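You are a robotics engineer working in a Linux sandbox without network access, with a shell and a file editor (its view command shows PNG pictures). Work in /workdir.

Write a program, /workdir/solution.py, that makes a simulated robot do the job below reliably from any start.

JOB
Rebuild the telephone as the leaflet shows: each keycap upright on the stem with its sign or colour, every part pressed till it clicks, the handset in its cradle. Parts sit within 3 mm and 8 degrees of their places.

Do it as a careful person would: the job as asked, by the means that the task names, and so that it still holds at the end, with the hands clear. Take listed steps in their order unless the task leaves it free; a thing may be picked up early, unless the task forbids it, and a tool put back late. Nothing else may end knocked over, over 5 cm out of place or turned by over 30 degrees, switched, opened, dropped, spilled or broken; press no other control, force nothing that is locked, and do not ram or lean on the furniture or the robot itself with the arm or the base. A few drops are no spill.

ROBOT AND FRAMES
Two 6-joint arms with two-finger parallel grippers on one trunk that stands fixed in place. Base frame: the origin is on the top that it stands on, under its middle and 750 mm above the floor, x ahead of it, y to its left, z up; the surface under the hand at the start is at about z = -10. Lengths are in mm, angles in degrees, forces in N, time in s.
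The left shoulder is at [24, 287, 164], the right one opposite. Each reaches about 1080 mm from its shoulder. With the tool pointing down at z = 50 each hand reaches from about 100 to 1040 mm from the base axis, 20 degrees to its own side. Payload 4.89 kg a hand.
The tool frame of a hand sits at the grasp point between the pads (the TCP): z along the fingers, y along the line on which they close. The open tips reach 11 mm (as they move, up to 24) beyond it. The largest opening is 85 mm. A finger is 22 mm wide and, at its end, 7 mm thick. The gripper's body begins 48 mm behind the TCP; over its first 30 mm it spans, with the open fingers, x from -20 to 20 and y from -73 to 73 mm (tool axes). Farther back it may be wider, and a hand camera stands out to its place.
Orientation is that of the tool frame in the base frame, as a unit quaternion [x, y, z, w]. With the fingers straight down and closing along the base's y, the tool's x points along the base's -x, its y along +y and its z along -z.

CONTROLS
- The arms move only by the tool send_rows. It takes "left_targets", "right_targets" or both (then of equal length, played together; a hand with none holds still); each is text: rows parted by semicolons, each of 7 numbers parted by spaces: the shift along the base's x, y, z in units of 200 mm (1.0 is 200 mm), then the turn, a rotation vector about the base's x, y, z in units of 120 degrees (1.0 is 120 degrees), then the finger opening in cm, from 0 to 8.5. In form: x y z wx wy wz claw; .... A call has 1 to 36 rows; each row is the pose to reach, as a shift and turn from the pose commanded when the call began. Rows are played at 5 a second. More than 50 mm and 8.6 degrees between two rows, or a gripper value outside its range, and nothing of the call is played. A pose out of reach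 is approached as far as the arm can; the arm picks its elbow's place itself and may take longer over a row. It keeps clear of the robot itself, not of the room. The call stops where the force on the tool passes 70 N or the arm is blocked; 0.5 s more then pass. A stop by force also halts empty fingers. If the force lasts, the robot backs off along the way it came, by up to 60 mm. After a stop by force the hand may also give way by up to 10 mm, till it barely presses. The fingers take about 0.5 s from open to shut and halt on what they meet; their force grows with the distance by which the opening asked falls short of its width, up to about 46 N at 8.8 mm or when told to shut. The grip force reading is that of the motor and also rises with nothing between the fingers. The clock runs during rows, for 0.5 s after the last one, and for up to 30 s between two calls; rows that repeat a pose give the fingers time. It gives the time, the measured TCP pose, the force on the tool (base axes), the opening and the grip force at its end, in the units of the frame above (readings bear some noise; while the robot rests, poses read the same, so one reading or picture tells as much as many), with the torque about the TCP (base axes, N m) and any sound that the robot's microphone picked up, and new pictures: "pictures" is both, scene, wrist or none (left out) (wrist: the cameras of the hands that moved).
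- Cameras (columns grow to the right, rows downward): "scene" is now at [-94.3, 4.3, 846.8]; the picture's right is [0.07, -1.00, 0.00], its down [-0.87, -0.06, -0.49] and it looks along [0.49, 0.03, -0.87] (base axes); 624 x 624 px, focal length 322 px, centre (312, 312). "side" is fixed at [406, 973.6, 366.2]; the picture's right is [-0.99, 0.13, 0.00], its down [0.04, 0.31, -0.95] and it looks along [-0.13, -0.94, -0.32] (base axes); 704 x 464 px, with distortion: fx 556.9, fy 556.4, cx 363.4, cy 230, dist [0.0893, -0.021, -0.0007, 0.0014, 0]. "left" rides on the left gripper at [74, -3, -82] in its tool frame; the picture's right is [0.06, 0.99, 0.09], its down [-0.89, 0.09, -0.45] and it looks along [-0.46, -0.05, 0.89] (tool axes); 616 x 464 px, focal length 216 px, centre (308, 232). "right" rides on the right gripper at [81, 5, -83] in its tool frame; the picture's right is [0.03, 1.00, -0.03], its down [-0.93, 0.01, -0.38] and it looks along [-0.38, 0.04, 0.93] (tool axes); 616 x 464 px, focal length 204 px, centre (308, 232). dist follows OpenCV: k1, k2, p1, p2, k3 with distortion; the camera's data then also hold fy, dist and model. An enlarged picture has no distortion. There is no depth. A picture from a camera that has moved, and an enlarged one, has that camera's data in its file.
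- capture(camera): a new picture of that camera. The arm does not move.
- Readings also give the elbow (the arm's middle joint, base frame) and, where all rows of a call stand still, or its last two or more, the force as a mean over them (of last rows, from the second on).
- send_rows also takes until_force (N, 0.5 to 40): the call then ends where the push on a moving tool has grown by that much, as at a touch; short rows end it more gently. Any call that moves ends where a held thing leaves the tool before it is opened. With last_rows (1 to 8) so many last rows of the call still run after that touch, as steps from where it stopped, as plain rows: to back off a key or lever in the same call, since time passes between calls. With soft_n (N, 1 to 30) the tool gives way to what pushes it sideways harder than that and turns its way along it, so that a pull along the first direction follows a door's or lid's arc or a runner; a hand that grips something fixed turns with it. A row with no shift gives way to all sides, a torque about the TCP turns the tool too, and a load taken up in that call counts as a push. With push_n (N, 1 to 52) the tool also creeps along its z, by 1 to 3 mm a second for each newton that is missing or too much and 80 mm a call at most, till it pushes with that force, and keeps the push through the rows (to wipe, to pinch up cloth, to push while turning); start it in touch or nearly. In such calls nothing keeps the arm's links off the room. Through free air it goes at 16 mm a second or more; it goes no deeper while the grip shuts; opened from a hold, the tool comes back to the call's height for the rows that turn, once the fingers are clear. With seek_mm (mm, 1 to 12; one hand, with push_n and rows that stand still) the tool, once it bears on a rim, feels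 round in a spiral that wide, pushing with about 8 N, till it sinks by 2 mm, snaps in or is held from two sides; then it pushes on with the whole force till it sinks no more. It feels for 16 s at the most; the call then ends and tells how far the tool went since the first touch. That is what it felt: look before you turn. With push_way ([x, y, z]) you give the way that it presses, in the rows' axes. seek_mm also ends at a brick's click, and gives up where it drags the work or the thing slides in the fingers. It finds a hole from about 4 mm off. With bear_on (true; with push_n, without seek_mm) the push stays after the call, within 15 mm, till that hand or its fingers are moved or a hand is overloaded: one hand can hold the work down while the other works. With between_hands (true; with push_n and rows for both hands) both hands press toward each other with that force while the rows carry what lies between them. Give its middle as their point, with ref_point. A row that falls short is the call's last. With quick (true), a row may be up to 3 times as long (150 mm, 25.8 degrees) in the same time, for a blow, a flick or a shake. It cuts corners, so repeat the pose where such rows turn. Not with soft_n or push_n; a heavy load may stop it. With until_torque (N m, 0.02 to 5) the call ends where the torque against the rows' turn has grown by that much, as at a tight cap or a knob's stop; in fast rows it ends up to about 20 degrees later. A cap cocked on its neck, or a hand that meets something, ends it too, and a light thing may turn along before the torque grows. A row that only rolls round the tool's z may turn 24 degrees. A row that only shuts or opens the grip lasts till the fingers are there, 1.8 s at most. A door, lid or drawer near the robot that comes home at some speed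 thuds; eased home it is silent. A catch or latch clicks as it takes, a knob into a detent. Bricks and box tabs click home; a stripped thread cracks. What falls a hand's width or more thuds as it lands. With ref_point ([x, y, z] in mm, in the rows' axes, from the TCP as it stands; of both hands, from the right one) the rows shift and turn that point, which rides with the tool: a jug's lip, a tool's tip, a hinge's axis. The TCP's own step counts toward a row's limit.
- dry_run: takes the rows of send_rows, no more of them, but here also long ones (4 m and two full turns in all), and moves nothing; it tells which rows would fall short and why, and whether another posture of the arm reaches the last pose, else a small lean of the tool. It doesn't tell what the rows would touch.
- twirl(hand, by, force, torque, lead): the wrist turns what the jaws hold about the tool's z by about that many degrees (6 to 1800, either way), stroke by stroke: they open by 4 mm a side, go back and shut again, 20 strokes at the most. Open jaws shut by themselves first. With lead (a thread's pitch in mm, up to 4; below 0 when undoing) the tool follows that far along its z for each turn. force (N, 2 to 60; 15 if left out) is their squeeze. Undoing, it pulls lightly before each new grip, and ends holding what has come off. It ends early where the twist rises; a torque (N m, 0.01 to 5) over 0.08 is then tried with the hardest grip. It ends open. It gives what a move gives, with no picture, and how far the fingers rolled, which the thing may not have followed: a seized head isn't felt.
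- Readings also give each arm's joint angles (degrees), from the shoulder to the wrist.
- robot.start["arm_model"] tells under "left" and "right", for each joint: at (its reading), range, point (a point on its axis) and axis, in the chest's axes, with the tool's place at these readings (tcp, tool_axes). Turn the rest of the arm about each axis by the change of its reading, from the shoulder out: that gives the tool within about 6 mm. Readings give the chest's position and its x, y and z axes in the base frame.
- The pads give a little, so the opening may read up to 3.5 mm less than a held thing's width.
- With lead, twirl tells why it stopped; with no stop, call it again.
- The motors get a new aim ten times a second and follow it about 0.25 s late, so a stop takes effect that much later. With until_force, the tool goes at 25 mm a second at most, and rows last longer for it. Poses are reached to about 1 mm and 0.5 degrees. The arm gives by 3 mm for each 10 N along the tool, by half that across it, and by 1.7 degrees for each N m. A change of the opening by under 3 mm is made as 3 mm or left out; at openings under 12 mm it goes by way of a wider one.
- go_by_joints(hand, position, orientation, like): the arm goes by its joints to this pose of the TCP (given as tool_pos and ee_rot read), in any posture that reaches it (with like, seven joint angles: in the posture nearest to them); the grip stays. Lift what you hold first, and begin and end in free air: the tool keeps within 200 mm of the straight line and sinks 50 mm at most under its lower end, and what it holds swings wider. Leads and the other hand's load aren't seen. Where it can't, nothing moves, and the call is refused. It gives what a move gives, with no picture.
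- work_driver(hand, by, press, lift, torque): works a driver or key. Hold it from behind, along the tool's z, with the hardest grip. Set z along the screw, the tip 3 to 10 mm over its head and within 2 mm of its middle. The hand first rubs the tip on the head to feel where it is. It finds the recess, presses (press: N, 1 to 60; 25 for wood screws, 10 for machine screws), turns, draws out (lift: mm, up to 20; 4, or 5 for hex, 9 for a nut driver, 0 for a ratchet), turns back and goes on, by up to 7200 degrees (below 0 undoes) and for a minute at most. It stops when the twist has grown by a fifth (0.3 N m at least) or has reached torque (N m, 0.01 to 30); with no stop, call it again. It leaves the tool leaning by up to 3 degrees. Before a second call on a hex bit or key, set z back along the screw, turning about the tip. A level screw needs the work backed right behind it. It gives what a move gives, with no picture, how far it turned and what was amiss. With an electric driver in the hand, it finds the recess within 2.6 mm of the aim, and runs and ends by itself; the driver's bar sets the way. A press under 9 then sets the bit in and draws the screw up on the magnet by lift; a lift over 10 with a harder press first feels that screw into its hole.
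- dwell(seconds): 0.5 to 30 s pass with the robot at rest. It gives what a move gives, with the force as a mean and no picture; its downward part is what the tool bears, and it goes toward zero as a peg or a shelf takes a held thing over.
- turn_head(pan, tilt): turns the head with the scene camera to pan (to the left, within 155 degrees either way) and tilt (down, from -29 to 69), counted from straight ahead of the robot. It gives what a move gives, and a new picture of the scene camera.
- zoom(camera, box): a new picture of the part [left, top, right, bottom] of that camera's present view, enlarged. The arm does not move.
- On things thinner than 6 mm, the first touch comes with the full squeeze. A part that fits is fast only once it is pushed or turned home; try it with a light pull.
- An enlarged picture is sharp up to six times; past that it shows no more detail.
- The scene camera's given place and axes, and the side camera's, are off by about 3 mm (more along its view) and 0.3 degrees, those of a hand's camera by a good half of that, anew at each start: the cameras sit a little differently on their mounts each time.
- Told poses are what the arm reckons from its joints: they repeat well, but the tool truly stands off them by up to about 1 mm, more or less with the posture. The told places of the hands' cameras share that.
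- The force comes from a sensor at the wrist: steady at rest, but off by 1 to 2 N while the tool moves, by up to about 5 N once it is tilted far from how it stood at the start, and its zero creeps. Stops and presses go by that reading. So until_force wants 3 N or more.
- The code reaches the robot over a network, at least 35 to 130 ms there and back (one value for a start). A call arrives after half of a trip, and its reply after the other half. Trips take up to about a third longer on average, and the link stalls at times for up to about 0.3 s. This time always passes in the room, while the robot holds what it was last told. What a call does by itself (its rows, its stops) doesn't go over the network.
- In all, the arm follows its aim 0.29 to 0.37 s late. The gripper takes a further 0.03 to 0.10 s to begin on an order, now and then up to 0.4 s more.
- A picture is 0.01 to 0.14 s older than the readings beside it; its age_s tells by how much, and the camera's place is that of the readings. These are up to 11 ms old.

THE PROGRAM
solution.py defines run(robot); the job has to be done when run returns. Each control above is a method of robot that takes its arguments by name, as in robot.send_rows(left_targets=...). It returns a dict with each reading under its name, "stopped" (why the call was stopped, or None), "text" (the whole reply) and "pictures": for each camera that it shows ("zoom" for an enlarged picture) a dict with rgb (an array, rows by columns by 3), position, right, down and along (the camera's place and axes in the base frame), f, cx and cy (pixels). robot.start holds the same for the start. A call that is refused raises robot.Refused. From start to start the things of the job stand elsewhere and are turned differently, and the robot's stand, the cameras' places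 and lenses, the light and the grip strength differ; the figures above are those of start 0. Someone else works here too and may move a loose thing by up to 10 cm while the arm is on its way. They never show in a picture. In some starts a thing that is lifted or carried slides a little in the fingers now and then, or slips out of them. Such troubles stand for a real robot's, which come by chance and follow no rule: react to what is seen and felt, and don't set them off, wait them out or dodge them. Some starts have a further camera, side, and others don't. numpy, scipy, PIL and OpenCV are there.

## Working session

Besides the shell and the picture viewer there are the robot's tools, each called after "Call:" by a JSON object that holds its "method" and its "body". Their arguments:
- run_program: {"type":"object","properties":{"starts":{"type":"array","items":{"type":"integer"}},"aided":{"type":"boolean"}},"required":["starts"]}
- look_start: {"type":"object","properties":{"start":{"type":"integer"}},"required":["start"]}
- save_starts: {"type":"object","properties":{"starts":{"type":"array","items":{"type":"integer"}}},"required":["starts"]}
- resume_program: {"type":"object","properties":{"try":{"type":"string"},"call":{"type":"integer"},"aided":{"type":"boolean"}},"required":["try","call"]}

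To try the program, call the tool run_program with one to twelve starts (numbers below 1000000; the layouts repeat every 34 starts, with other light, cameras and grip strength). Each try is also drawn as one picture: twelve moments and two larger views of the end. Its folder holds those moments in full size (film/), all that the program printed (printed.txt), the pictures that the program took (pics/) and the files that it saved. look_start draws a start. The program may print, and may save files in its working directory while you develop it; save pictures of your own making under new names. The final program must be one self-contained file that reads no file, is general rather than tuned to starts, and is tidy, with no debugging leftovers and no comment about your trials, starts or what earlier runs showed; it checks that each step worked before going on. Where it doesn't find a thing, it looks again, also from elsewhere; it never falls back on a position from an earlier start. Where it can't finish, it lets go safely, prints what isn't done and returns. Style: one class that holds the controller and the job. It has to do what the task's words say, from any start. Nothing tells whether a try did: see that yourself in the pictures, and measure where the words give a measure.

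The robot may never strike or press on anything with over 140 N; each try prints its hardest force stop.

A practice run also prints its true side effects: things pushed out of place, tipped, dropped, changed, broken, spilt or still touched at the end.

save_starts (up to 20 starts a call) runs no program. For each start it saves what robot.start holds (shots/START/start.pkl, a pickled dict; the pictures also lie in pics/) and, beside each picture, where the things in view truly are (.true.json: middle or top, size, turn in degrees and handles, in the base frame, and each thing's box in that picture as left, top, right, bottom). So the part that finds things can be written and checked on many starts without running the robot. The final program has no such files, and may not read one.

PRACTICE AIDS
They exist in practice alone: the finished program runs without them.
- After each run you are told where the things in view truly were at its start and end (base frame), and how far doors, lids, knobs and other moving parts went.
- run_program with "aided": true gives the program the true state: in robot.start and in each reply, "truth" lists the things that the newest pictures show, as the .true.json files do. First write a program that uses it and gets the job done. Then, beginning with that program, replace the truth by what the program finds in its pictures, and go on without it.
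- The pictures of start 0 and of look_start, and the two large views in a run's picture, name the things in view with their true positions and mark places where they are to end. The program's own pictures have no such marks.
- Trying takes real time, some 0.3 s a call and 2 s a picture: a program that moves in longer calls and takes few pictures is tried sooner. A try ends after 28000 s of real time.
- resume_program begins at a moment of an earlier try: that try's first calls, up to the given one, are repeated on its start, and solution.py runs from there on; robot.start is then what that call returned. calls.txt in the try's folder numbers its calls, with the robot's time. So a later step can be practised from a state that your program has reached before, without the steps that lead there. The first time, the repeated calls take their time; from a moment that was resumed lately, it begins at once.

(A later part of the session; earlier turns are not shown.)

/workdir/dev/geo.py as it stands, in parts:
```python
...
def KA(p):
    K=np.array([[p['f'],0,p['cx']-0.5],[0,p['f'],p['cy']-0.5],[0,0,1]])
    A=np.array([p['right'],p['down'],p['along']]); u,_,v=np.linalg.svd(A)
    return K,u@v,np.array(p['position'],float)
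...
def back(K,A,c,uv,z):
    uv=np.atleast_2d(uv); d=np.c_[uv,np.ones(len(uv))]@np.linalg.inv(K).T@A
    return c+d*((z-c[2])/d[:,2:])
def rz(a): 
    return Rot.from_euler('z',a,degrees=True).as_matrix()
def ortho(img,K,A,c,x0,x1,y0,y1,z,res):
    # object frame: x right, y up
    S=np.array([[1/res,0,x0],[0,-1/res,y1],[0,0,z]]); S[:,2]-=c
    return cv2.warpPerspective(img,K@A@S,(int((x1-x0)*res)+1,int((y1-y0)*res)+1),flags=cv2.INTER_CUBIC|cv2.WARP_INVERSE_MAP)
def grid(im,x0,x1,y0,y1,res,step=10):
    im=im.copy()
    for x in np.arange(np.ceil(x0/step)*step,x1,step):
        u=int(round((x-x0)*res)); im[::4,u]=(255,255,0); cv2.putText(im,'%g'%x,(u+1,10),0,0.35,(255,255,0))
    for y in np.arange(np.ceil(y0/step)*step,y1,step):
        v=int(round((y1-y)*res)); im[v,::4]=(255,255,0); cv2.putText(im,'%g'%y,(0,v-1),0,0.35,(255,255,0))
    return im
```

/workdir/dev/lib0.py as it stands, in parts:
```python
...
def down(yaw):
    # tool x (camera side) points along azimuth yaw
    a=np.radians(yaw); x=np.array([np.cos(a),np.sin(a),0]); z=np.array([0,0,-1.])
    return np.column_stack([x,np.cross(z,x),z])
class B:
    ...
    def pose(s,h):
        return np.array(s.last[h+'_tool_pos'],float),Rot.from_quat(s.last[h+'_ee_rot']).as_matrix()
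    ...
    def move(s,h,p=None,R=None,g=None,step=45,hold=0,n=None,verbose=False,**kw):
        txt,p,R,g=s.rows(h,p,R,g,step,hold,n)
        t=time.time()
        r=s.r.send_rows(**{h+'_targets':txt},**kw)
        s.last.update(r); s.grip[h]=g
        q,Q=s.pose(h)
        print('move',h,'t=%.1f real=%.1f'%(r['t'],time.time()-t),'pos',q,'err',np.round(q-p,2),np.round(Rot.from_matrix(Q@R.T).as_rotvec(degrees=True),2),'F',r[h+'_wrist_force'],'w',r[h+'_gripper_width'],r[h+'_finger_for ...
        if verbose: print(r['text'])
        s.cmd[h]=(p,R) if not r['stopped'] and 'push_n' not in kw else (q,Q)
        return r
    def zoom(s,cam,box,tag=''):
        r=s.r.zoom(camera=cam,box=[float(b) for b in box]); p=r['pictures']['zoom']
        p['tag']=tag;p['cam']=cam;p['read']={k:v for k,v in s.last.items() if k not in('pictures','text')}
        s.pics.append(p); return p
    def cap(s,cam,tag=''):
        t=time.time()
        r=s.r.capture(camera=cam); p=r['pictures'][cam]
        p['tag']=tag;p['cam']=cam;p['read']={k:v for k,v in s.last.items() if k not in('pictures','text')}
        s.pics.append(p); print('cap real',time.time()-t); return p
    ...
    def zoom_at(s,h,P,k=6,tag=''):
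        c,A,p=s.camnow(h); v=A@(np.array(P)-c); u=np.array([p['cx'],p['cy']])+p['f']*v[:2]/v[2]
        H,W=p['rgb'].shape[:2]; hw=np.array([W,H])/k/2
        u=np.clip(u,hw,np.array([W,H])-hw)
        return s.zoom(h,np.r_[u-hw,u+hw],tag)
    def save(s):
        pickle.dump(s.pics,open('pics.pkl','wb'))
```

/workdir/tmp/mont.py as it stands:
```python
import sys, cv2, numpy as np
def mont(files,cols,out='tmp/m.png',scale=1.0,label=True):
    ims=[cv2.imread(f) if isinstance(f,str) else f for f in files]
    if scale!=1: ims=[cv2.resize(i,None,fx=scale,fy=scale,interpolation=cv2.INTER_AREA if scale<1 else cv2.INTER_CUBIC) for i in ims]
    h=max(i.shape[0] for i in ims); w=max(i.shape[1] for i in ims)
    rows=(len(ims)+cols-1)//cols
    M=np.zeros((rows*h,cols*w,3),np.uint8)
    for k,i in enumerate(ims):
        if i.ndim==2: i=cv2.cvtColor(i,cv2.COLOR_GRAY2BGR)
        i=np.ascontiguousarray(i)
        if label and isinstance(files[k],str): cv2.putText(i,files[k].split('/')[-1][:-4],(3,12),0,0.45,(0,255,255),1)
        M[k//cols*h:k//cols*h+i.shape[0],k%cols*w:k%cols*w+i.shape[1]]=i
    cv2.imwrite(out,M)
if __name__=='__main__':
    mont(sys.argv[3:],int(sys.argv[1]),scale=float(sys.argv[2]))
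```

Call:
{"method": "resume_program", "body": {"try": "004_start0", "call": 39}}

```text
start 0: the program ran to its end; ended at 107 s after 44 calls; force stops 0; side effects: tel base is still touched; tel five is still touched; picture: runs/005_start0/film.png
truly, at the start (base frame, mm): telephone base middle [316.0, 115.0, 10.0], turned -87.0 degrees; washed handset middle [453.0, 411.0, 7.0], turned -177.0 degrees; one keycap middle [259.0, 357.0, -3.0], turned 57.0 degrees; two keycap middle [171.0, 416.0, -3.0], turned -175.0 degrees; three keycap middle [411.0, -35.0, -3.0], turned -83.0 degrees; four keycap middle [196.0, 345.0, -3.0], turned 63.0 degrees; five keycap middle [179.0, 114.0, -3.0], turned -23.0 degrees; six keycap middle [467.0, -46.0, -3.0], turned -5.0 degrees; seven keycap middle [279.0, -202.0, -3.0], turned 145.0 degrees; eight keycap middle [138.0, 22.0, -3.0], turned -39.0 degrees; nine keycap middle [284.0, 315.0, -3.0], turned -89.0 degrees; star keycap middle [151.0, 288.0, -3.0], turned 52.0 degrees; zero keycap middle [267.0, -29.0, -3.0], turned -37.0 degrees; hash keycap middle [330.0, 447.0, -3.0], turned 140.0 degrees; help keycap middle [224.0, -44.0, -3.0], turned -146.0 degrees; reception keycap middle [96.0, 242.0, -3.0], turned -123.0 degrees
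truly, at the end (base frame, mm): telephone base middle [316.0, 115.0, 10.0], turned -87.0 degrees; washed handset middle [453.0, 411.0, 7.0], turned -177.0 degrees; one keycap middle [259.0, 357.0, -3.0], turned 57.0 degrees; two keycap middle [171.0, 416.0, -3.0], turned -175.0 degrees; three keycap middle [411.0, -35.0, -3.0], turned -83.0 degrees; four keycap middle [196.0, 345.0, -3.0], turned 63.0 degrees; five keycap middle [290.0, 77.0, 29.0], turned -87.0 degrees; six keycap middle [467.0, -46.0, -3.0], turned -5.0 degrees; seven keycap middle [279.0, -202.0, -3.0], turned 145.0 degrees; eight keycap middle [138.0, 22.0, -3.0], turned -39.0 degrees; nine keycap middle [284.0, 315.0, -3.0], turned -89.0 degrees; star keycap middle [151.0, 288.0, -3.0], turned 52.0 degrees; zero keycap middle [267.0, -29.0, -3.0], turned -37.0 degrees; hash keycap middle [330.0, 447.0, -3.0], turned 140.0 degrees; help keycap middle [224.0, -44.0, -3.0], turned -146.0 degrees; reception keycap middle [96.0, 242.0, -3.0], turned -123.0 degrees
3.7 real=1.0 pos [290.7  77.5  51.1] err [-0.11  0.65  0.  ] [-0.35  0.11  0.02] F [-0.4, 0.1, -0.4] w 18.0 45.6 None {'heard': 'pop'}
move left t=94.8 real=0.9 pos [290.8  77.1  52. ] err [-0.01  0.25 -0.1 ] [-0.35  0.11  0.02] F [-0.2, 0.0, -0.5] w 18.0 45.7 None {}
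move left t=95.8 real=0.7 pos [290.9  77.2  53.2] err [0.09 0.35 0.1 ] [-0.35  0.11  0.02] F [-0.3, 0.2, -0.4] w 18.0 45.9 None {}
move left t=96.9 real=0.7 pos [290.9  77.3  54.2] err [0.09 0.45 0.1 ] [-0.35  0.11  0.02] F [-0.4, 0.1, -0.5] w 18.0 45.7 None {}
move left t=98.0 real=0.7 pos [290.8  77.3  55.3] err [-0.01  0.45  0.2 ] [-0.34 -0.01  0.02] F [-0.3, 0.3, -0.7] w 18.0 45.8 None {}
move left t=99.1 real=0.7 pos [290.9  77.2  57. ] err [ 0.09  0.35 -0.1 ] [-0.34 -0.01  0.02] F [-0.4, 0.5, -0.4] w 18.0 45.7 None {}
move left t=100.2 real=0.9 pos [290.9  77.2  59.1] err [0.09 0.35 0.  ] [-0.35  0.11  0.02] F [-0.5, 0.1, -0.2] w 18.0 46.6 None {}
move left t=101.3 real=0.8 pos [290.9  77.2  61. ] err [ 0.09  0.35 -0.1 ] [-0.35  0.11  0.02] F [-0.6, 0.3, -0.4] w 18.0 45.4 None {}
move left t=102.4 real=0.7 pos [290.8  77.2  62.9] err [-0.01  0.35 -0.2 ] [-0.34 -0.01  0.02] F [-0.4, 0.1, -0.5] w 18.0 45.7 None {}
move left t=103.5 real=0.8 pos [290.8  77.3  52.9] err [-0.01  0.45 -0.2 ] [-0.35  0.11  0.02] F [-0.2, 0.1, 0.5] w 18.0 45.7 None {}
move left t=105.4 real=2.0 pos [290.5  77.   46.3] err [-0.31  0.15 -6.8 ] [-0.11 -0.    0.02] F [-10.8, 7.9, 46.5] w 18.0 45.8 None {'heard': 'snap'}
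t: 105.4
left_tool_pos: [290.5, 77.0, 46.3]
left_ee_rot: [-0.025, 1.0, -0.001, 0.0]
left_wrist_force: [-10.8, 7.9, 46.5]
left_mean force: [-7.33, 5.22, 30.56]
left_wrist_torque: [0.3, 0.15, -0.03]
left_gripper_width: 18.0
left_finger_force: 45.8
left_joint angles: [37.1, 5.1, 0.0, 134.7, 139.9, 89.9, 40.0]
left_elbow: [86.1, 392.1, 586.9]
right_tool_pos: [520.7, -297.8, 304.1]
right_ee_rot: [-0.001, 1.0, 0.0, 0.0]
right_wrist_force: [0.0, -0.1, 0.0]
right_mean force: [0.04, -0.01, -0.13]
right_wrist_torque: [0.02, 0.0, 0.0]
right_gripper_width: 85.2
right_finger_force: 0.1
right_joint angles: [-1.5, -4.3, 0.0, 100.4, 96.0, 90.0, -1.6]
right_elbow: [28.1, -411.9, 587.9]
left joints allow a turn about the tool's z of: [210.0, -130.0]
chest position: [-0.2, -0.1, 164.1]
chest axes: [[1.0, 0.0, 0.0004], [0.0, 1.0, 0.0001], [-0.0004, -0.0001, 1.0]]
head pan, tilt: [3.7, 60.7]
heard: snap
move left t=106.5 real=1.4 pos [290.5  77.   46.3] err [0. 0. 0.] [0. 0. 0.] F [-10.5, 8.1, 46.3] w 18.0 45.7 None {}
```

```bash
cd /workdir && cat runs/005*/printed.txt | grep -v "^right_\|^chest\|^head" | cut -c1-420 | sed 's/move left //'
```

```text
dict_keys(['stopped', 'text', 't', 'left_tool_pos', 'left_ee_rot', 'left_wrist_force', 'left_wrist_torque', 'left_gripper_width', 'left_finger_force', 'left_joint angles', 'left_elbow', 'right_tool_pos', 'right_ee_rot', 'right_wrist_force', 'right_wrist_torque', 'right_gripper_width', 'right_finger_force', 'right_joint angles', 'right_elbow', "left joints allow a turn about the tool's z of", 'chest position', 'chest 
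off (1, 0)
t=50.3 real=0.8 pos [292.   76.7  61.7] err [ 0.19 -0.15  0.6 ] [-0.34 -0.01  0.02] F [-0.7, 0.2, 0.5] w 18.0 45.6 None {}
t=52.4 real=1.7 pos [291.2  76.8  51.3] err [-0.61 -0.05  1.2 ] [-0.35  0.22  0.02] F [-3.1, -0.4, 2.8] w 18.0 45.8 None {}
off (-1, 0)
t=53.5 real=1.0 pos [290.   77.   61.5] err [0.19 0.15 0.4 ] [-0.34 -0.01  0.02] F [-0.1, 0.0, -0.4] w 18.0 45.4 None {}
t=55.6 real=1.7 pos [290.4  77.1  51.4] err [0.59 0.25 1.3 ] [-0.22 -0.23  0.02] F [2.7, 0.6, 3.6] w 18.0 45.4 None {}
off (1.7, 0)
t=56.7 real=0.9 pos [292.2  76.9  61.3] err [-0.31  0.05  0.2 ] [-0.35  0.11  0.02] F [-0.4, 0.0, -0.6] w 18.0 45.6 None {}
t=58.8 real=1.6 pos [293.1  76.2  56. ] err [ 0.59 -0.65  5.9 ] [-0.34 -0.01  0.02] F [-2.4, 1.8, 16.9] w 18.0 45.7 None {}
off (-1.7, 0)
t=59.9 real=1.0 pos [288.8  77.   61.2] err [-0.31  0.15  0.1 ] [-0.35  0.11  0.02] F [-0.1, 0.2, -0.5] w 18.0 45.6 None {}
t=61.9 real=1.7 pos [290.1  76.8  51.1] err [ 0.99 -0.05  1.  ] [-0.22 -0.23  0.02] F [2.6, 0.6, 3.3] w 18.0 45.4 None {}
off (0, 1.5)
t=63.0 real=0.9 pos [291.1  78.6  60.9] err [ 0.29  0.25 -0.2 ] [-0.35  0.11  0.02] F [-0.3, 0.0, -0.3] w 18.0 46.6 None {}
t=65.1 real=1.8 pos [290.7  77.5  51.2] err [-0.11 -0.85  1.1 ] [-0.46  0.1   0.02] F [-1.0, -3.5, 3.0] w 18.0 46.0 None {}
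off (0, -1.5)
t=66.2 real=1.1 pos [290.7  75.2  61.4] err [-0.11 -0.15  0.3 ] [-0.35  0.11  0.02] F [-0.3, -0.1, -0.4] w 18.0 45.9 None {}
t=68.3 real=1.7 pos [291.3  74.6  56. ] err [ 0.49 -0.75  5.9 ] [-0.34 -0.01  0.02] F [-3.2, 2.3, 17.3] w 18.0 46.0 None {}
off (2.5, 0)
t=69.4 real=0.9 pos [293.5  76.9  60.7] err [ 0.19  0.05 -0.4 ] [-0.35  0.11  0.02] F [-0.2, 0.2, -0.6] w 18.0 45.6 None {}
t=71.5 real=1.7 pos [294.4  76.3  56. ] err [ 1.09 -0.55  5.9 ] [-0.35  0.11  0.02] F [-2.6, 1.8, 16.8] w 18.0 46.4 None {}
t=72.6 real=1.0 pos [291.1  77.1  61.1] err [0.29 0.25 0.  ] [-0.35  0.11  0.02] F [0.0, 0.1, -0.4] w 18.0 46.0 None {}
t=75.1 real=2.1 pos [290.5  77.2  51.4] err [-0.31  0.35  5.3 ] [-0.34 -0.01  0.02] F [-3.1, 2.1, 14.9] w 18.0 46.2 None {}
t=76.2 real=0.9 pos [290.5  77.2  51.2] err [-0.31  0.35  8.1 ] [-0.34 -0.01  0.02] F [-4.8, 3.9, 22.8] w 18.0 45.5 None {}
t=77.3 real=0.9 pos [290.5  77.2  50.2] err [-0.31  0.35  8.1 ] [-0.23  0.11  0.02] F [-6.3, 4.8, 24.4] w 18.0 45.9 None {'heard': 'snap'}
t=78.4 real=1.0 pos [290.5  77.3  50.2] err [-0.31  0.45  9.1 ] [-0.34 -0.01  0.02] F [-5.9, 4.7, 26.3] w 18.0 45.7 None {}
t=79.5 real=1.0 pos [290.6  77.3  50.1] err [-0.21  0.45 10.  ] [-0.35  0.22  0.02] F [-9.3, 4.5, 29.4] w 18.0 45.7 None {}
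t=80.5 real=1.2 pos [290.5  77.2  50.1] err [-0.31  0.35 11.  ] [-0.34 -0.01  0.14] F [-7.3, 5.6, 32.0] w 18.0 46.3 None {}
t=81.6 real=1.1 pos [290.6  77.2  49.8] err [-0.21  0.35 11.7 ] [-0.35  0.11  0.02] F [-10.3, 5.5, 34.4] w 18.0 46.6 None {}
t=82.7 real=1.2 pos [290.5  77.1  49.5] err [-0.31  0.25 12.4 ] [-0.34 -0.01  0.02] F [-8.0, 6.1, 34.3] w 18.0 45.7 None {}
t=83.8 real=1.3 pos [290.7  77.4  48.6] err [-0.11  0.55 12.5 ] [-0.34 -0.01  0.02] F [-7.8, 6.3, 35.0] w 18.0 45.3 None {}
t=84.9 real=1.1 pos [290.8  77.3  47.9] err [-1.00e-02  4.50e-01  1.28e+01] [-0.34 -0.01  0.02] F [-8.3, 6.8, 36.3] w 18.0 45.9 None {}
t=86.0 real=1.1 pos [290.5  77.4  47.2] err [-0.31  0.55 13.1 ] [-0.34 -0.01  0.02] F [-9.0, 7.3, 38.4] w 18.0 45.8 None {}
t=87.1 real=1.1 pos [290.5  77.4  46.9] err [-0.31  0.55 13.8 ] [-0.34 -0.01  0.02] F [-8.9, 7.1, 39.3] w 18.0 45.8 None {}
t=88.2 real=1.2 pos [291.   77.3  46.3] err [ 0.19  0.45 14.2 ] [-0.23 -0.01  0.02] F [-9.4, 7.3, 41.6] w 18.0 45.8 None {}
t=89.3 real=1.4 pos [291.   77.3  46.3] err [ 0.19  0.45 15.2 ] [-0.23 -0.01  0.02] F [-9.9, 7.1, 43.5] w 18.0 45.5 None {}
t=90.4 real=1.3 pos [291.   77.3  46.3] err [ 0.19  0.45 16.2 ] [-0.23 -0.01  0.02] F [-10.6, 7.6, 46.5] w 18.0 46.2 None {}
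t=91.5 real=1.3 pos [291.   77.3  46.3] err [ 0.19  0.45 17.2 ] [-0.11 -0.12  0.02] F [-11.0, 8.4, 48.9] w 18.0 46.1 None {}
t=92.6 real=1.3 pos [291.   77.3  46.2] err [ 0.19  0.45 18.1 ] [-0.11 -0.    0.02] F [-11.8, 8.6, 51.6] w 18.0 45.9 None {}
t=93.7 real=1.0 pos [290.7  77.5  51.1] err [-0.11  0.65  0.  ] [-0.35  0.11  0.02] F [-0.4, 0.1, -0.4] w 18.0 45.6 None {'heard': 'pop'}
t=94.8 real=0.9 pos [290.8  77.1  52. ] err [-0.01  0.25 -0.1 ] [-0.35  0.11  0.02] F [-0.2, 0.0, -0.5] w 18.0 45.7 None {}
t=95.8 real=0.7 pos [290.9  77.2  53.2] err [0.09 0.35 0.1 ] [-0.35  0.11  0.02] F [-0.3, 0.2, -0.4] w 18.0 45.9 None {}
t=96.9 real=0.7 pos [290.9  77.3  54.2] err [0.09 0.45 0.1 ] [-0.35  0.11  0.02] F [-0.4, 0.1, -0.5] w 18.0 45.7 None {}
t=98.0 real=0.7 pos [290.8  77.3  55.3] err [-0.01  0.45  0.2 ] [-0.34 -0.01  0.02] F [-0.3, 0.3, -0.7] w 18.0 45.8 None {}
t=99.1 real=0.7 pos [290.9  77.2  57. ] err [ 0.09  0.35 -0.1 ] [-0.34 -0.01  0.02] F [-0.4, 0.5, -0.4] w 18.0 45.7 None {}
t=100.2 real=0.9 pos [290.9  77.2  59.1] err [0.09 0.35 0.  ] [-0.35  0.11  0.02] F [-0.5, 0.1, -0.2] w 18.0 46.6 None {}
t=101.3 real=0.8 pos [290.9  77.2  61. ] err [ 0.09  0.35 -0.1 ] [-0.35  0.11  0.02] F [-0.6, 0.3, -0.4] w 18.0 45.4 None {}
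t=102.4 real=0.7 pos [290.8  77.2  62.9] err [-0.01  0.35 -0.2 ] [-0.34 -0.01  0.02] F [-0.4, 0.1, -0.5] w 18.0 45.7 None {}
t=103.5 real=0.8 pos [290.8  77.3  52.9] err [-0.01  0.45 -0.2 ] [-0.35  0.11  0.02] F [-0.2, 0.1, 0.5] w 18.0 45.7 None {}
t=105.4 real=2.0 pos [290.5  77.   46.3] err [-0.31  0.15 -6.8 ] [-0.11 -0.    0.02] F [-10.8, 7.9, 46.5] w 18.0 45.8 None {'heard': 'snap'}
t: 105.4
left_tool_pos: [290.5, 77.0, 46.3]
left_ee_rot: [-0.025, 1.0, -0.001, 0.0]
left_wrist_force: [-10.8, 7.9, 46.5]
left_mean force: [-7.33, 5.22, 30.56]
left_wrist_torque: [0.3, 0.15, -0.03]
left_gripper_width: 18.0
left_finger_force: 45.8
left_joint angles: [37.1, 5.1, 0.0, 134.7, 139.9, 89.9, 40.0]
left_elbow: [86.1, 392.1, 586.9]
left joints allow a turn about the tool's z of: [210.0, -130.0]
heard: snap
t=106.5 real=1.4 pos [290.5  77.   46.3] err [0. 0. 0.] [0. 0. 0.] F [-10.5, 8.1, 46.3] w 18.0 45.7 None {}
```

```bash
cd /workdir && grep -o "stopped in row.*" runs/004_start0/printed.txt; cat >> dev/lib0.py <<'EOF'
    def polar(s,h,p,az,g=None):
        sg=1 if h=='left' else -1; o=np.array([60,420*sg])
        p0,R0=s.cmd[h]; p=np.array(p,float); g=s.grip[h] if g is None else g
        def co(p,az):
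            d=p[:2]-o; r=np.hypot(*d); a=np.degrees(np.arctan2(d[1],d[0])); hd=a+sg*np.degrees(np.arcsin(134/r))
            return np.array([a,r,p[2],hd+180+(az-hd)%360-180])
        a=co(p0,np.degrees(np.arctan2(R0[1,0],R0[0,0]))); e=co(p,az)
        n=int(max(abs(e[3]-a[3])/8,abs(e[0]-a[0])/8,np.linalg.norm([np.radians(e[0]-a[0])*max(a[1],e[1]),*(e-a)[1:3]])/45))+1
        P=[]
        for k in range(1,n+1):
            c=a+(e-a)*k/n; P.append((np.r_[o+c[1]*np.array([np.cos(np.radians(c[0])),np.sin(np.radians(c[0]))]),c[2]],down(c[3])))
        for i in range(0,n,36):
            p0,R0=s.cmd[h]
            txt=';'.join(' '.join('%.6f'%v for v in np.r_[(q-p0)/200,Rot.from_matrix(Q@R0.T).as_rotvec(degrees=True)/120,g/10]) for q,Q in P[i:i+36]) if abs(e[3]-a[3])<170 else ';'.join(' '.join('%.6f'%v for v in np.r_[(q-p0)/200,0,0,(e[3]-a[3])*(k+1)/n/120,g/10]) for k,(q,Q) in enumerate(P[i:i+36]))
            r=s.r.send_rows(**{h+'_targets':txt}); s.last.update(r); s.grip[h]=g
            s.cmd[h]=P[i:i+36][-1] if not r['stopped'] else s.pose(h)
            print('polar',h,r['t'],r[h+'_tool_pos'],r[h+'_joint angles'],r['stopped'],{k:v for k,v in r.items() if k not in s.r.start and k not in("truth",) and "allow" not in k and "mean" not in k})
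    def park(s,h):
        sg=1 if h=='left' else -1
        p=s.cmd[h][0]
        s.move(h,[min(p[0],480),p[1],max(p[2],380)],g=30)
        s.polar(h,[-74,190*sg,640],90*sg)
    def scene_at(s,P,k,tag=''):
        p=s.last['scenecam'] if 'scenecam' in s.last else s.r.start['pictures']['scene']
        v=np.array([p['right'],p['down'],p['along']])@(np.array(P)-p['position']); u=312+p['f']*v[:2]/v[2]
        u=np.clip(u,312/k,624-312/k)
        return s.zoom('scene',np.r_[u-312/k,u+312/k],tag)
EOF
cat > dev/e4.py <<'EOF'
def run(robot):
    b=B(robot)
    b.park('left'); b.park('right')
    r=robot.turn_head(pan=0,tilt=66); b.last['scenecam']=r['pictures']['scene']
    b.cap('scene','full')
    for x in (90,290,490):
        for y in (620,370,125,-125,-370,-620):
            b.scene_at([x,y,0],6,'tile')
    T={t['name'].split()[0]:t for t in robot.start['truth']}
    b.scene_at([620,T['telephone']['centre'][1],130],3.5,'leaflet')
    if 'side' in robot.start['pictures']: b.cap('side')
    pickle.dump(robot.start['truth'],open('truth.pkl','wb'))
    b.save()
EOF
cat dev/lib0.py dev/e4.py > solution.py; df -h /workdir | tail -1
```

```text
stopped in row 9 (left hand): the force on the tool changed by as much as was asked; the commanded pose now lies on the row's line, as far along as the tool got {'stopped in row 9 (left hand)': "the force on the tool changed by as much as was asked; the commanded pose now lies on the row's line, as far along as the tool got"}
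/dev/vda        252G  1.5G   80G   2% /
```

Call:
{"method": "run_program", "body": {"starts": [0,10], "aided": true}}

```text
start 0: the program ran to its end; ended at 14 s after 26 calls; force stops 0; side effects: none; picture: runs/006_start0/film.png
truly, at the start (base frame, mm): telephone base middle [316.0, 115.0, 10.0], turned -87.0 degrees; washed handset middle [453.0, 411.0, 7.0], turned -177.0 degrees; one keycap middle [259.0, 357.0, -3.0], turned 57.0 degrees; two keycap middle [171.0, 416.0, -3.0], turned -175.0 degrees; three keycap middle [411.0, -35.0, -3.0], turned -83.0 degrees; four keycap middle [196.0, 345.0, -3.0], turned 63.0 degrees; five keycap middle [179.0, 114.0, -3.0], turned -23.0 degrees; six keycap middle [467.0, -46.0, -3.0], turned -5.0 degrees; seven keycap middle [279.0, -202.0, -3.0], turned 145.0 degrees; eight keycap middle [138.0, 22.0, -3.0], turned -39.0 degrees; nine keycap middle [284.0, 315.0, -3.0], turned -89.0 degrees; star keycap middle [151.0, 288.0, -3.0], turned 52.0 degrees; zero keycap middle [267.0, -29.0, -3.0], turned -37.0 degrees; hash keycap middle [330.0, 447.0, -3.0], turned 140.0 degrees; help keycap middle [224.0, -44.0, -3.0], turned -146.0 degrees; reception keycap middle [96.0, 242.0, -3.0], turned -123.0 degrees
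truly, at the end (base frame, mm): telephone base middle [316.0, 115.0, 10.0], turned -87.0 degrees; washed handset middle [453.0, 411.0, 7.0], turned -177.0 degrees; one keycap middle [259.0, 357.0, -3.0], turned 57.0 degrees; two keycap middle [171.0, 416.0, -3.0], turned -175.0 degrees; three keycap middle [411.0, -35.0, -3.0], turned -83.0 degrees; four keycap middle [196.0, 345.0, -3.0], turned 63.0 degrees; five keycap middle [179.0, 114.0, -3.0], turned -23.0 degrees; six keycap middle [467.0, -46.0, -3.0], turned -5.0 degrees; seven keycap middle [279.0, -202.0, -3.0], turned 145.0 degrees; eight keycap middle [138.0, 22.0, -3.0], turned -39.0 degrees; nine keycap middle [284.0, 315.0, -3.0], turned -89.0 degrees; star keycap middle [151.0, 288.0, -3.0], turned 52.0 degrees; zero keycap middle [267.0, -29.0, -3.0], turned -37.0 degrees; hash keycap middle [330.0, 447.0, -3.0], turned 140.0 degrees; help keycap middle [224.0, -44.0, -3.0], turned -146.0 degrees; reception keycap middle [96.0, 242.0, -3.0], turned -123.0 degrees
move left t=1.5 real=0.7 pos [479.9 149.9 379.7] err [-0.1 -0.1 -0.3] [0. 0. 0.] F [-0.3, -0.1, -0.4] w 30.0 0.1 None {}
polar left 6.2 [-73.9, 190.5, 639.4] [89.9, -15.4, 0.0, 53.6, 38.1, 90.0, -0.1] None {}
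move right t=7.3 real=0.6 pos [ 480.  -298.1  379.8] err [ 0.  -0.3 -0.2] [ 0.   -0.11  0.  ] F [1.1, 0.1, 0.3] w 30.3 0.1 None {}
polar right 12.2 [-15.7, -127.7, 602.2] [78.7, -15.5, 0.0, 61.9, 46.8, 90.6, 2.0] stopped in row 18 (right hand): the arm was blocked (forearm on something outside); the commanded pose is now the measured one {'the right forearm leant on something, up to 26 N': '', 'stops so far': 1, 'stopped in row 18 (right hand)': 'the arm was blocked (forearm on something outside); the commanded pose is now the measured one'}
cap real 0.3946070671081543
cap real 0.4805796146392822

start 10: the program ran to its end; ended at 18 s after 26 calls; force stops 0; side effects: none; picture: runs/006_start10/film.png
truly, at the start (base frame, mm): telephone base middle [313.0, -114.0, 17.0], turned -88.0 degrees; washed handset middle [200.0, 304.0, 14.0], turned 119.0 degrees; one keycap middle [363.0, -337.0, 3.0], turned -98.0 degrees; two keycap middle [358.0, 74.0, 3.0], turned -1.0 degrees; three keycap middle [279.0, -342.0, 3.0], turned -98.0 degrees; four keycap middle [341.0, 291.0, 3.0], turned -107.0 degrees; five keycap middle [165.0, -332.0, 3.0], turned 108.0 degrees; six keycap middle [321.0, -251.0, 3.0], turned 136.0 degrees; seven keycap middle [85.0, -250.0, 3.0], turned 123.0 degrees; eight keycap middle [205.0, -365.0, 3.0], turned -157.0 degrees; nine keycap middle [85.0, 30.0, 3.0], turned 44.0 degrees; star keycap middle [304.0, -310.0, 3.0], turned -10.0 degrees; zero keycap middle [272.0, 109.0, 3.0], turned 152.0 degrees; hash keycap middle [267.0, 63.0, 3.0], turned -115.0 degrees; help keycap middle [168.0, -584.0, 3.0], turned 142.0 degrees; reception keycap middle [129.0, 196.0, 3.0], turned 105.0 degrees
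truly, at the end (base frame, mm): telephone base middle [313.0, -114.0, 17.0], turned -88.0 degrees; washed handset middle [200.0, 304.0, 14.0], turned 119.0 degrees; one keycap middle [363.0, -337.0, 3.0], turned -98.0 degrees; two keycap middle [358.0, 74.0, 3.0], turned -1.0 degrees; three keycap middle [279.0, -342.0, 3.0], turned -98.0 degrees; four keycap middle [341.0, 291.0, 3.0], turned -107.0 degrees; five keycap middle [165.0, -332.0, 3.0], turned 108.0 degrees; six keycap middle [321.0, -251.0, 3.0], turned 136.0 degrees; seven keycap middle [85.0, -250.0, 3.0], turned 123.0 degrees; eight keycap middle [205.0, -365.0, 3.0], turned -157.0 degrees; nine keycap middle [85.0, 30.0, 3.0], turned 44.0 degrees; star keycap middle [304.0, -310.0, 3.0], turned -10.0 degrees; zero keycap middle [272.0, 109.0, 3.0], turned 152.0 degrees; hash keycap middle [267.0, 63.0, 3.0], turned -115.0 degrees; help keycap middle [168.0, -584.0, 3.0], turned 142.0 degrees; reception keycap middle [129.0, 196.0, 3.0], turned 105.0 degrees
move left t=1.3 real=0.6 pos [471.9 -52.2 380.1] err [-0.4  0.1  0.1] [ 0.   -0.11 -0.  ] F [0.1, 0.3, -0.9] w 30.4 0.0 None {}
polar left 6.1 [-74.2, 190.5, 639.4] [89.9, -15.5, 0.0, 53.8, 38.3, 89.9, -0.3] None {}
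move right t=7.9 real=0.9 pos [ 422.9 -635.9  380.2] err [-0.4  0.3  0.2] [0. 0. 0.] F [-0.3, 0.0, -0.3] w 29.9 0.0 None {}
polar right 13.8 [-74.3, -190.1, 639.9] [90.0, -15.3, 0.0, 53.4, 38.1, 89.9, 0.2] None {}
cap real 0.42646265029907227
cap real 0.4896273612976074
```

```bash
cd /workdir; ls runs; python tmp/mont.py 2 1 $(for d in runs/006* runs/007*; do ls $d/pics/*scene.png | tail -1; ls $d/pics/*side.png | tail -1; done)
```

```text
002_start7
003_start0
004_start0
005_start0
006_start0
006_start10ls: cannot access 'runs/007*/pics/*scene.png': No such file or directory
ls: cannot access 'runs/007*/pics/*side.png': No such file or directory
```

View /workdir/tmp/m.png

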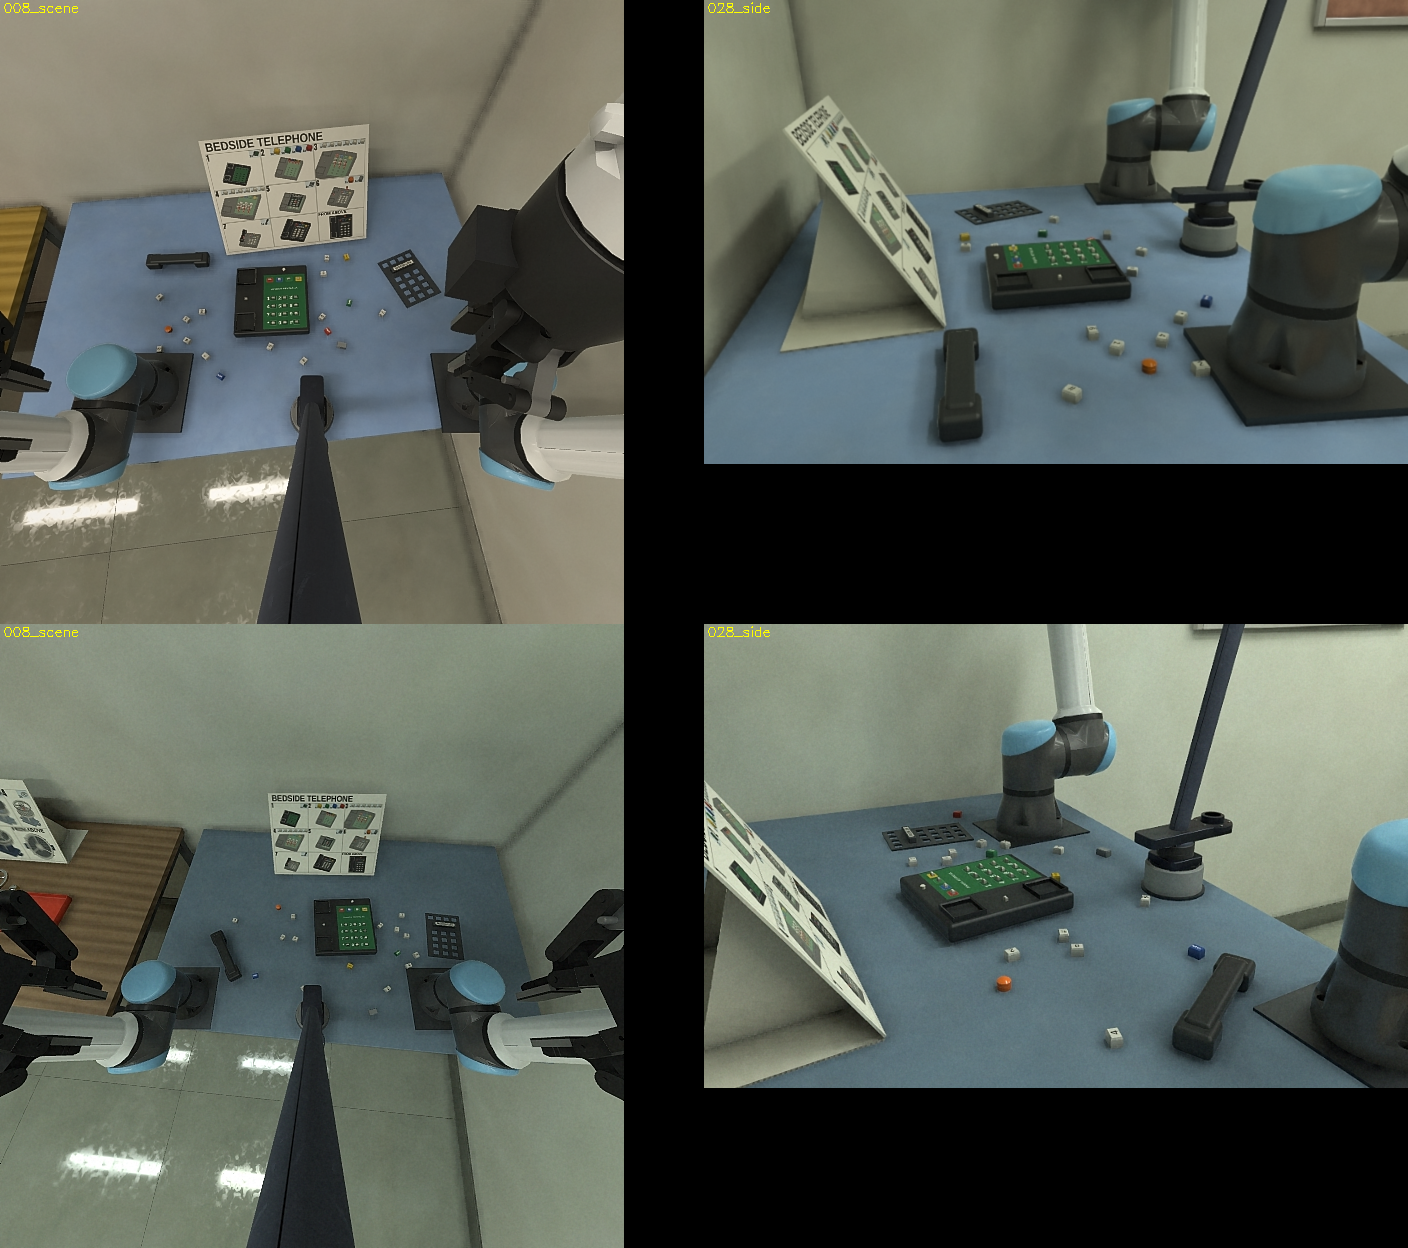

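```bash
cd /workdir && cat > tmp/a.py <<'EOF'
import sys; sys.path.insert(0,'dev')
from geo import *
np.set_printoptions(precision=1,suppress=True,linewidth=160)
P=pickle.load(open('runs/006_start0/pics.pkl','rb')); c=KA(P[0])
print('table',back(*c,[(72,203),(443,172),(470,235),(135,461),(440,434)],-10)); print('floor',back(*c,[(455,450),(502,623)],-750))
P=pickle.load(open('runs/006_start10/pics.pkl','rb')); c=KA(P[0])
print('table',back(*c,[(205,205),(497,223),(520,305),(450,428),(220,408)],-4)); print('floor',back(*c,[(452,450),(468,623)],-750))
P=pickle.load(open('runs/003_start0/pics.pkl','rb')); p=P[-1]; K,A,c=KA(p)
# side elevation through y=0 and y=80
R=np.array([[-1,0,0],[0,0,1],[0,1,0.]]).T
a=grid(ortho(p['rgb'],K,A@R,c@R,-110,60,-30,260,0,3),-110,60,-30,260,3,20)
b=grid(ortho(p['rgb'],K,A@R,(c-[315.8,79.5,59.9])@R,-100,160,-40,250,0,3),-100,160,-40,250,3,20)
P=pickle.load(open('runs/004_start0/pics.pkl','rb')); p=P[-2]; K,A,c=KA(p); r=p['read']
Q=Rot.from_quat(r['left_ee_rot']).as_matrix(); print((c-r['left_tool_pos'])@Q)
cv2.imwrite('tmp/m.png',np.hstack([b,a])[...,::-1])
P=pickle.load(open('runs/006_start10/pics.pkl','rb'))
M=None
for p in P:
    if p['tag'] not in('tile','full'): continue
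    K,A,c=KA(p); R=rz(-90)
    im=ortho(p['rgb'],K,A@R,c@R,-500,650,-120,400,0,1.6); ok=ortho(np.ones((624,624),np.uint8)*255,K,A@R,c@R,-500,650,-120,400,0,1.6)>254
    if M is None: M=im
    M[ok]=im[ok]
cv2.imwrite('tmp/m2.png',grid(cv2.convertScaleAbs(M,alpha=1.5),-500,650,-120,400,1.6,50)[...,::-1])
EOF
python tmp/a.py
```

```text
table [[ 684.3  815.4  -10. ]
 [ 827.1 -472.2  -10. ]
 [ 550.2 -513.4  -10. ]
 [-113.   423.1  -10. ]
 [ -52.8 -317.9  -10. ]]
floor [[ -79.3 -651.4 -750. ]
 [-680.  -719.7 -750. ]]
table [[ 806.2  481.8   -4. ]
 [ 698.2 -811.1   -4. ]
 [ 301.7 -777.    -4. ]
 [-113.3 -422.5   -4. ]
 [ -55.3  287.4   -4. ]]
floor [[-235.7 -781.5 -750. ]
 [-914.2 -697.4 -750. ]]
[-61.    6.5 185.2]
```

View /workdir/tmp/m.png

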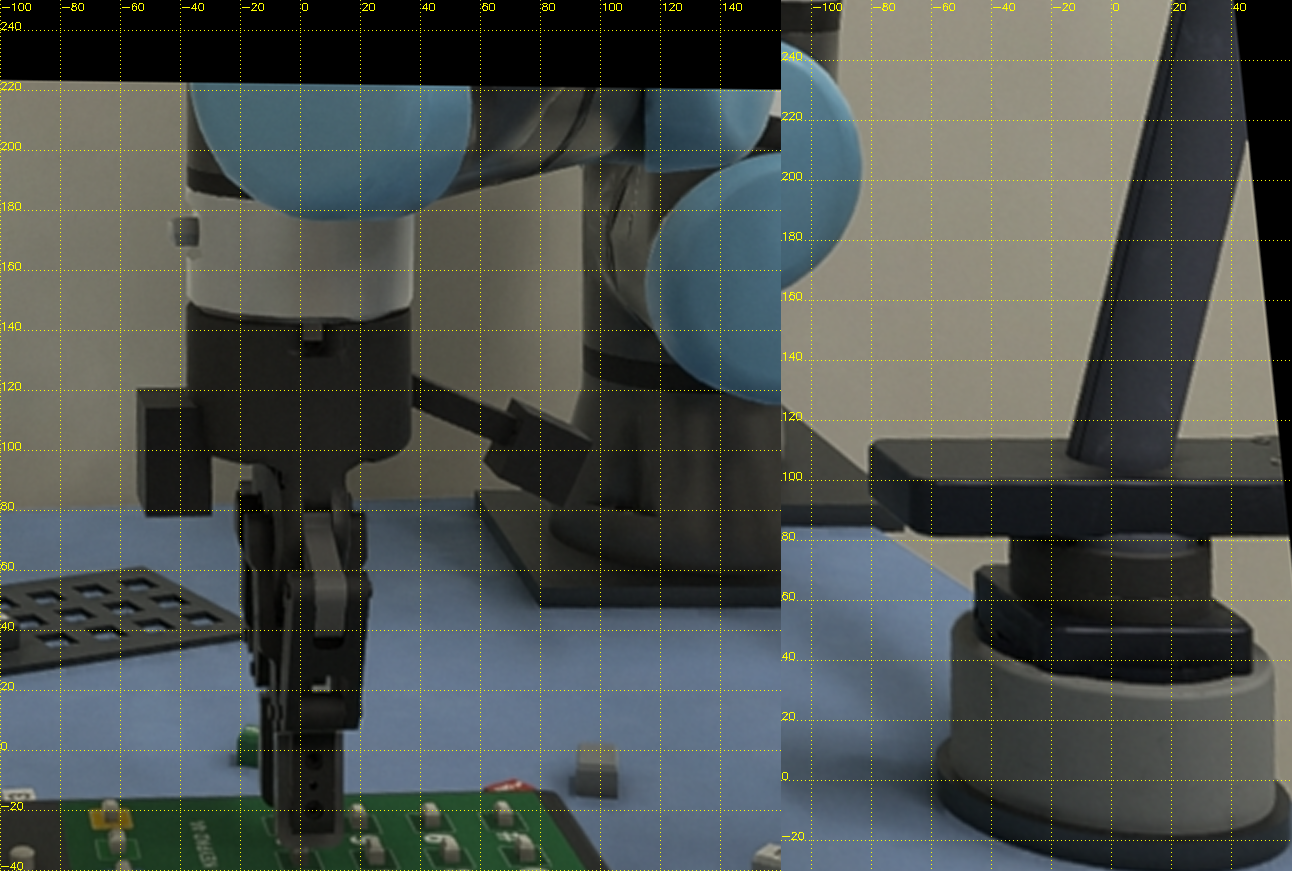

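View /workdir/tmp/m2.png

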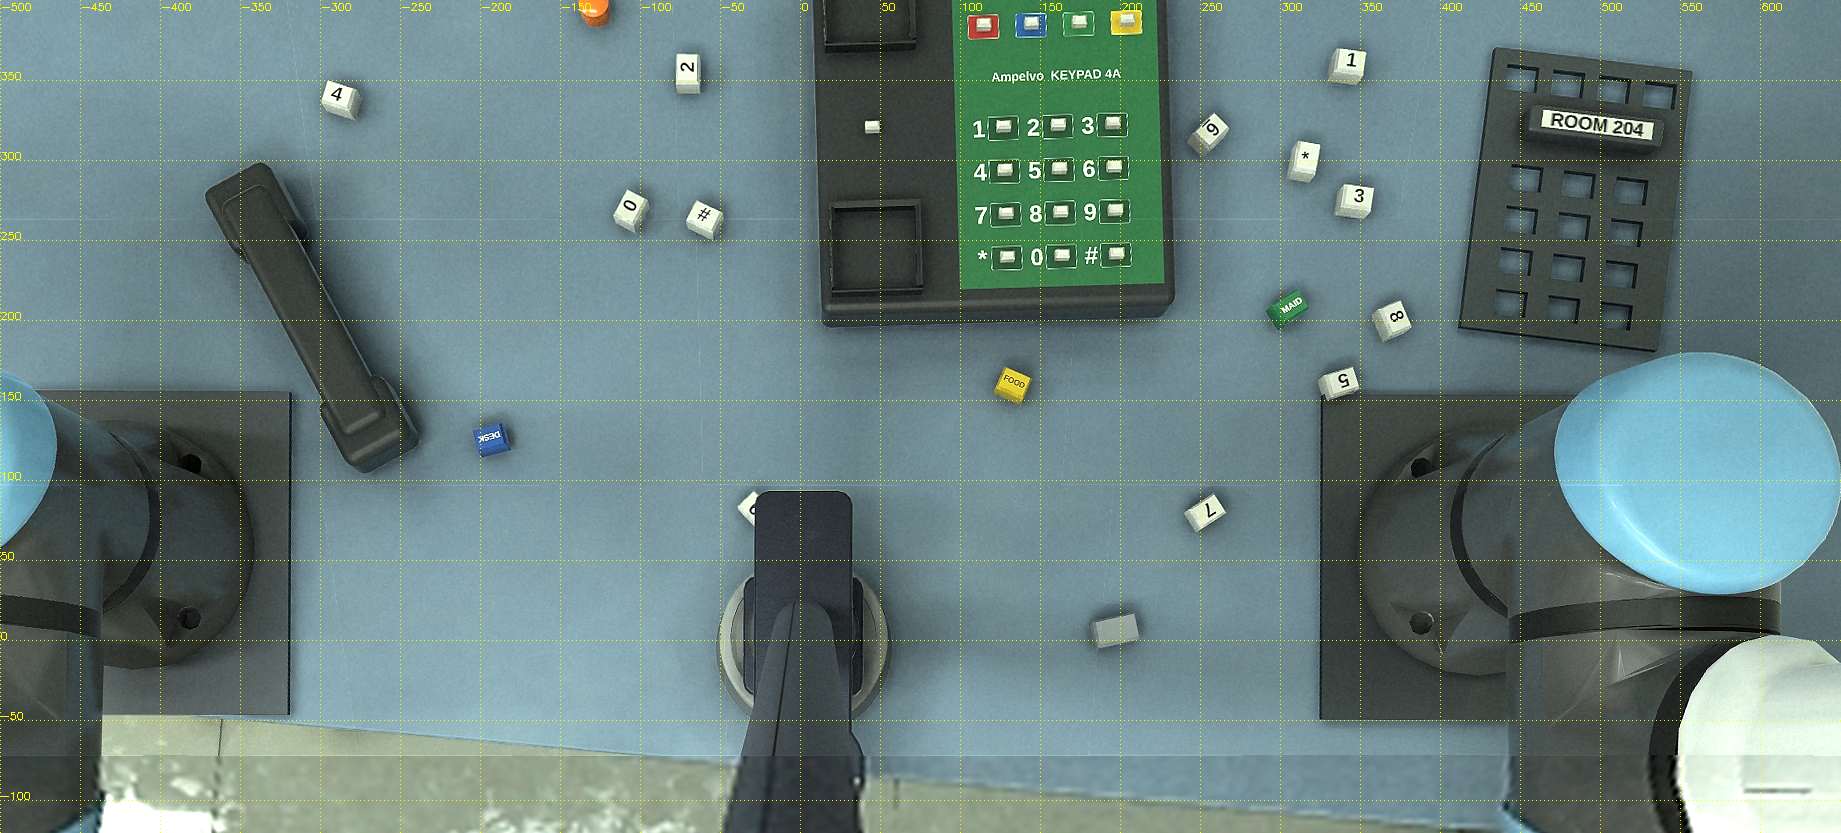

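```bash
cd /workdir && python - <<'EOF'
import sys; sys.path.insert(0,'dev')
from geo import *
np.set_printoptions(precision=1,suppress=True,linewidth=160)
P=pickle.load(open('runs/006_start0/pics.pkl','rb')); c=KA(P[0])
print(back(*c,[(168,329),(342,345),(410,278),(346,257),(349,302),(328,331),(270,346)],-3))
EOF
python - <<'EOF'
s=open('/workdir/dev/lib0.py').read()
s=s.replace("        s.polar(h,[-74,190*sg,640],90*sg)\n","        s.polar(h,[330,150*sg,600],180-20*sg)\n        s.polar(h,[-74,175*sg,705],90*sg,g=0)\n")
open('/workdir/dev/lib0.py','w').write(s)
EOF
cat > dev/e5.py <<'EOF'
def run(robot):
    b=B(robot); h='left'
    T={t['name'].split()[0]:t for t in robot.start['truth']}
    b.park('right')
    b.move(h,[316,80,200],g=60)
    def look(P,az,k,tag,z=110,off=70,more=()):
        b.polar(h,np.r_[P[:2],z]-down(az)[:,0]*off,az); b.move(h,hold=1)
        b.zoom_at(h,P,k,tag)
        for Q,kk,t in more: b.zoom_at(h,Q,kk,t)
    for az in (180,90,30,270):
        look([316,80,23],az,1.6,'base',130,more=[([410,82,25],6,'shaft'),([313,187,25],6,'hookstem')])
    for az in (270,180,90):
        look([316,187,23],az,1.6,'cradle',130,more=[([313,187,25],6,'hookstem'),([388,190,25],4,'pocket'),([240,184,25],4,'pocket')])
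    for az in (180,90,0):
        look([400,-298,0],az,1.5,'plate',110)
    for az in (0,90,180):
        look([187,-83,0],az,6,'hook',70,0)
    for az in (120,200,280):
        look([453,411,10],az,1.5,'handset',130)
    for az in (240,150,60):
        look([232,407,0],az,6,'knob',150,0) if False else None
    for P,az in (([340,420,100],180),([300,300,100],120)):
        b.polar(h,P,az); b.move(h,hold=1)
        b.zoom_at(h,[232,407,0],6,'knob')
        for n in ('one','two','four','nine','hash','star'): b.zoom_at(h,T[n]['centre'],6,'key '+n)
    b.zoom('side',[200,320,330,450],'side'); b.zoom('side',[240,180,360,250],'side');b.zoom('side',[400,330,520,400],'side')
    b.save()
EOF
cat dev/lib0.py dev/e5.py | sed "s/^        print('move'/        if r['stopped']: print('move'/; s/^            print('polar'/            if r['stopped']: print('polar'/" > solution.py
```

```text
[[ 222.6  402.    -3. ]
 [ 175.5  -83.8   -3. ]
 [ 386.4 -296.7   -3. ]
 [ 461.4 -107.4   -3. ]
 [ 306.3 -109.3   -3. ]
 [ 216.4  -46.3   -3. ]
 [ 172.7  113.6   -3. ]]
```

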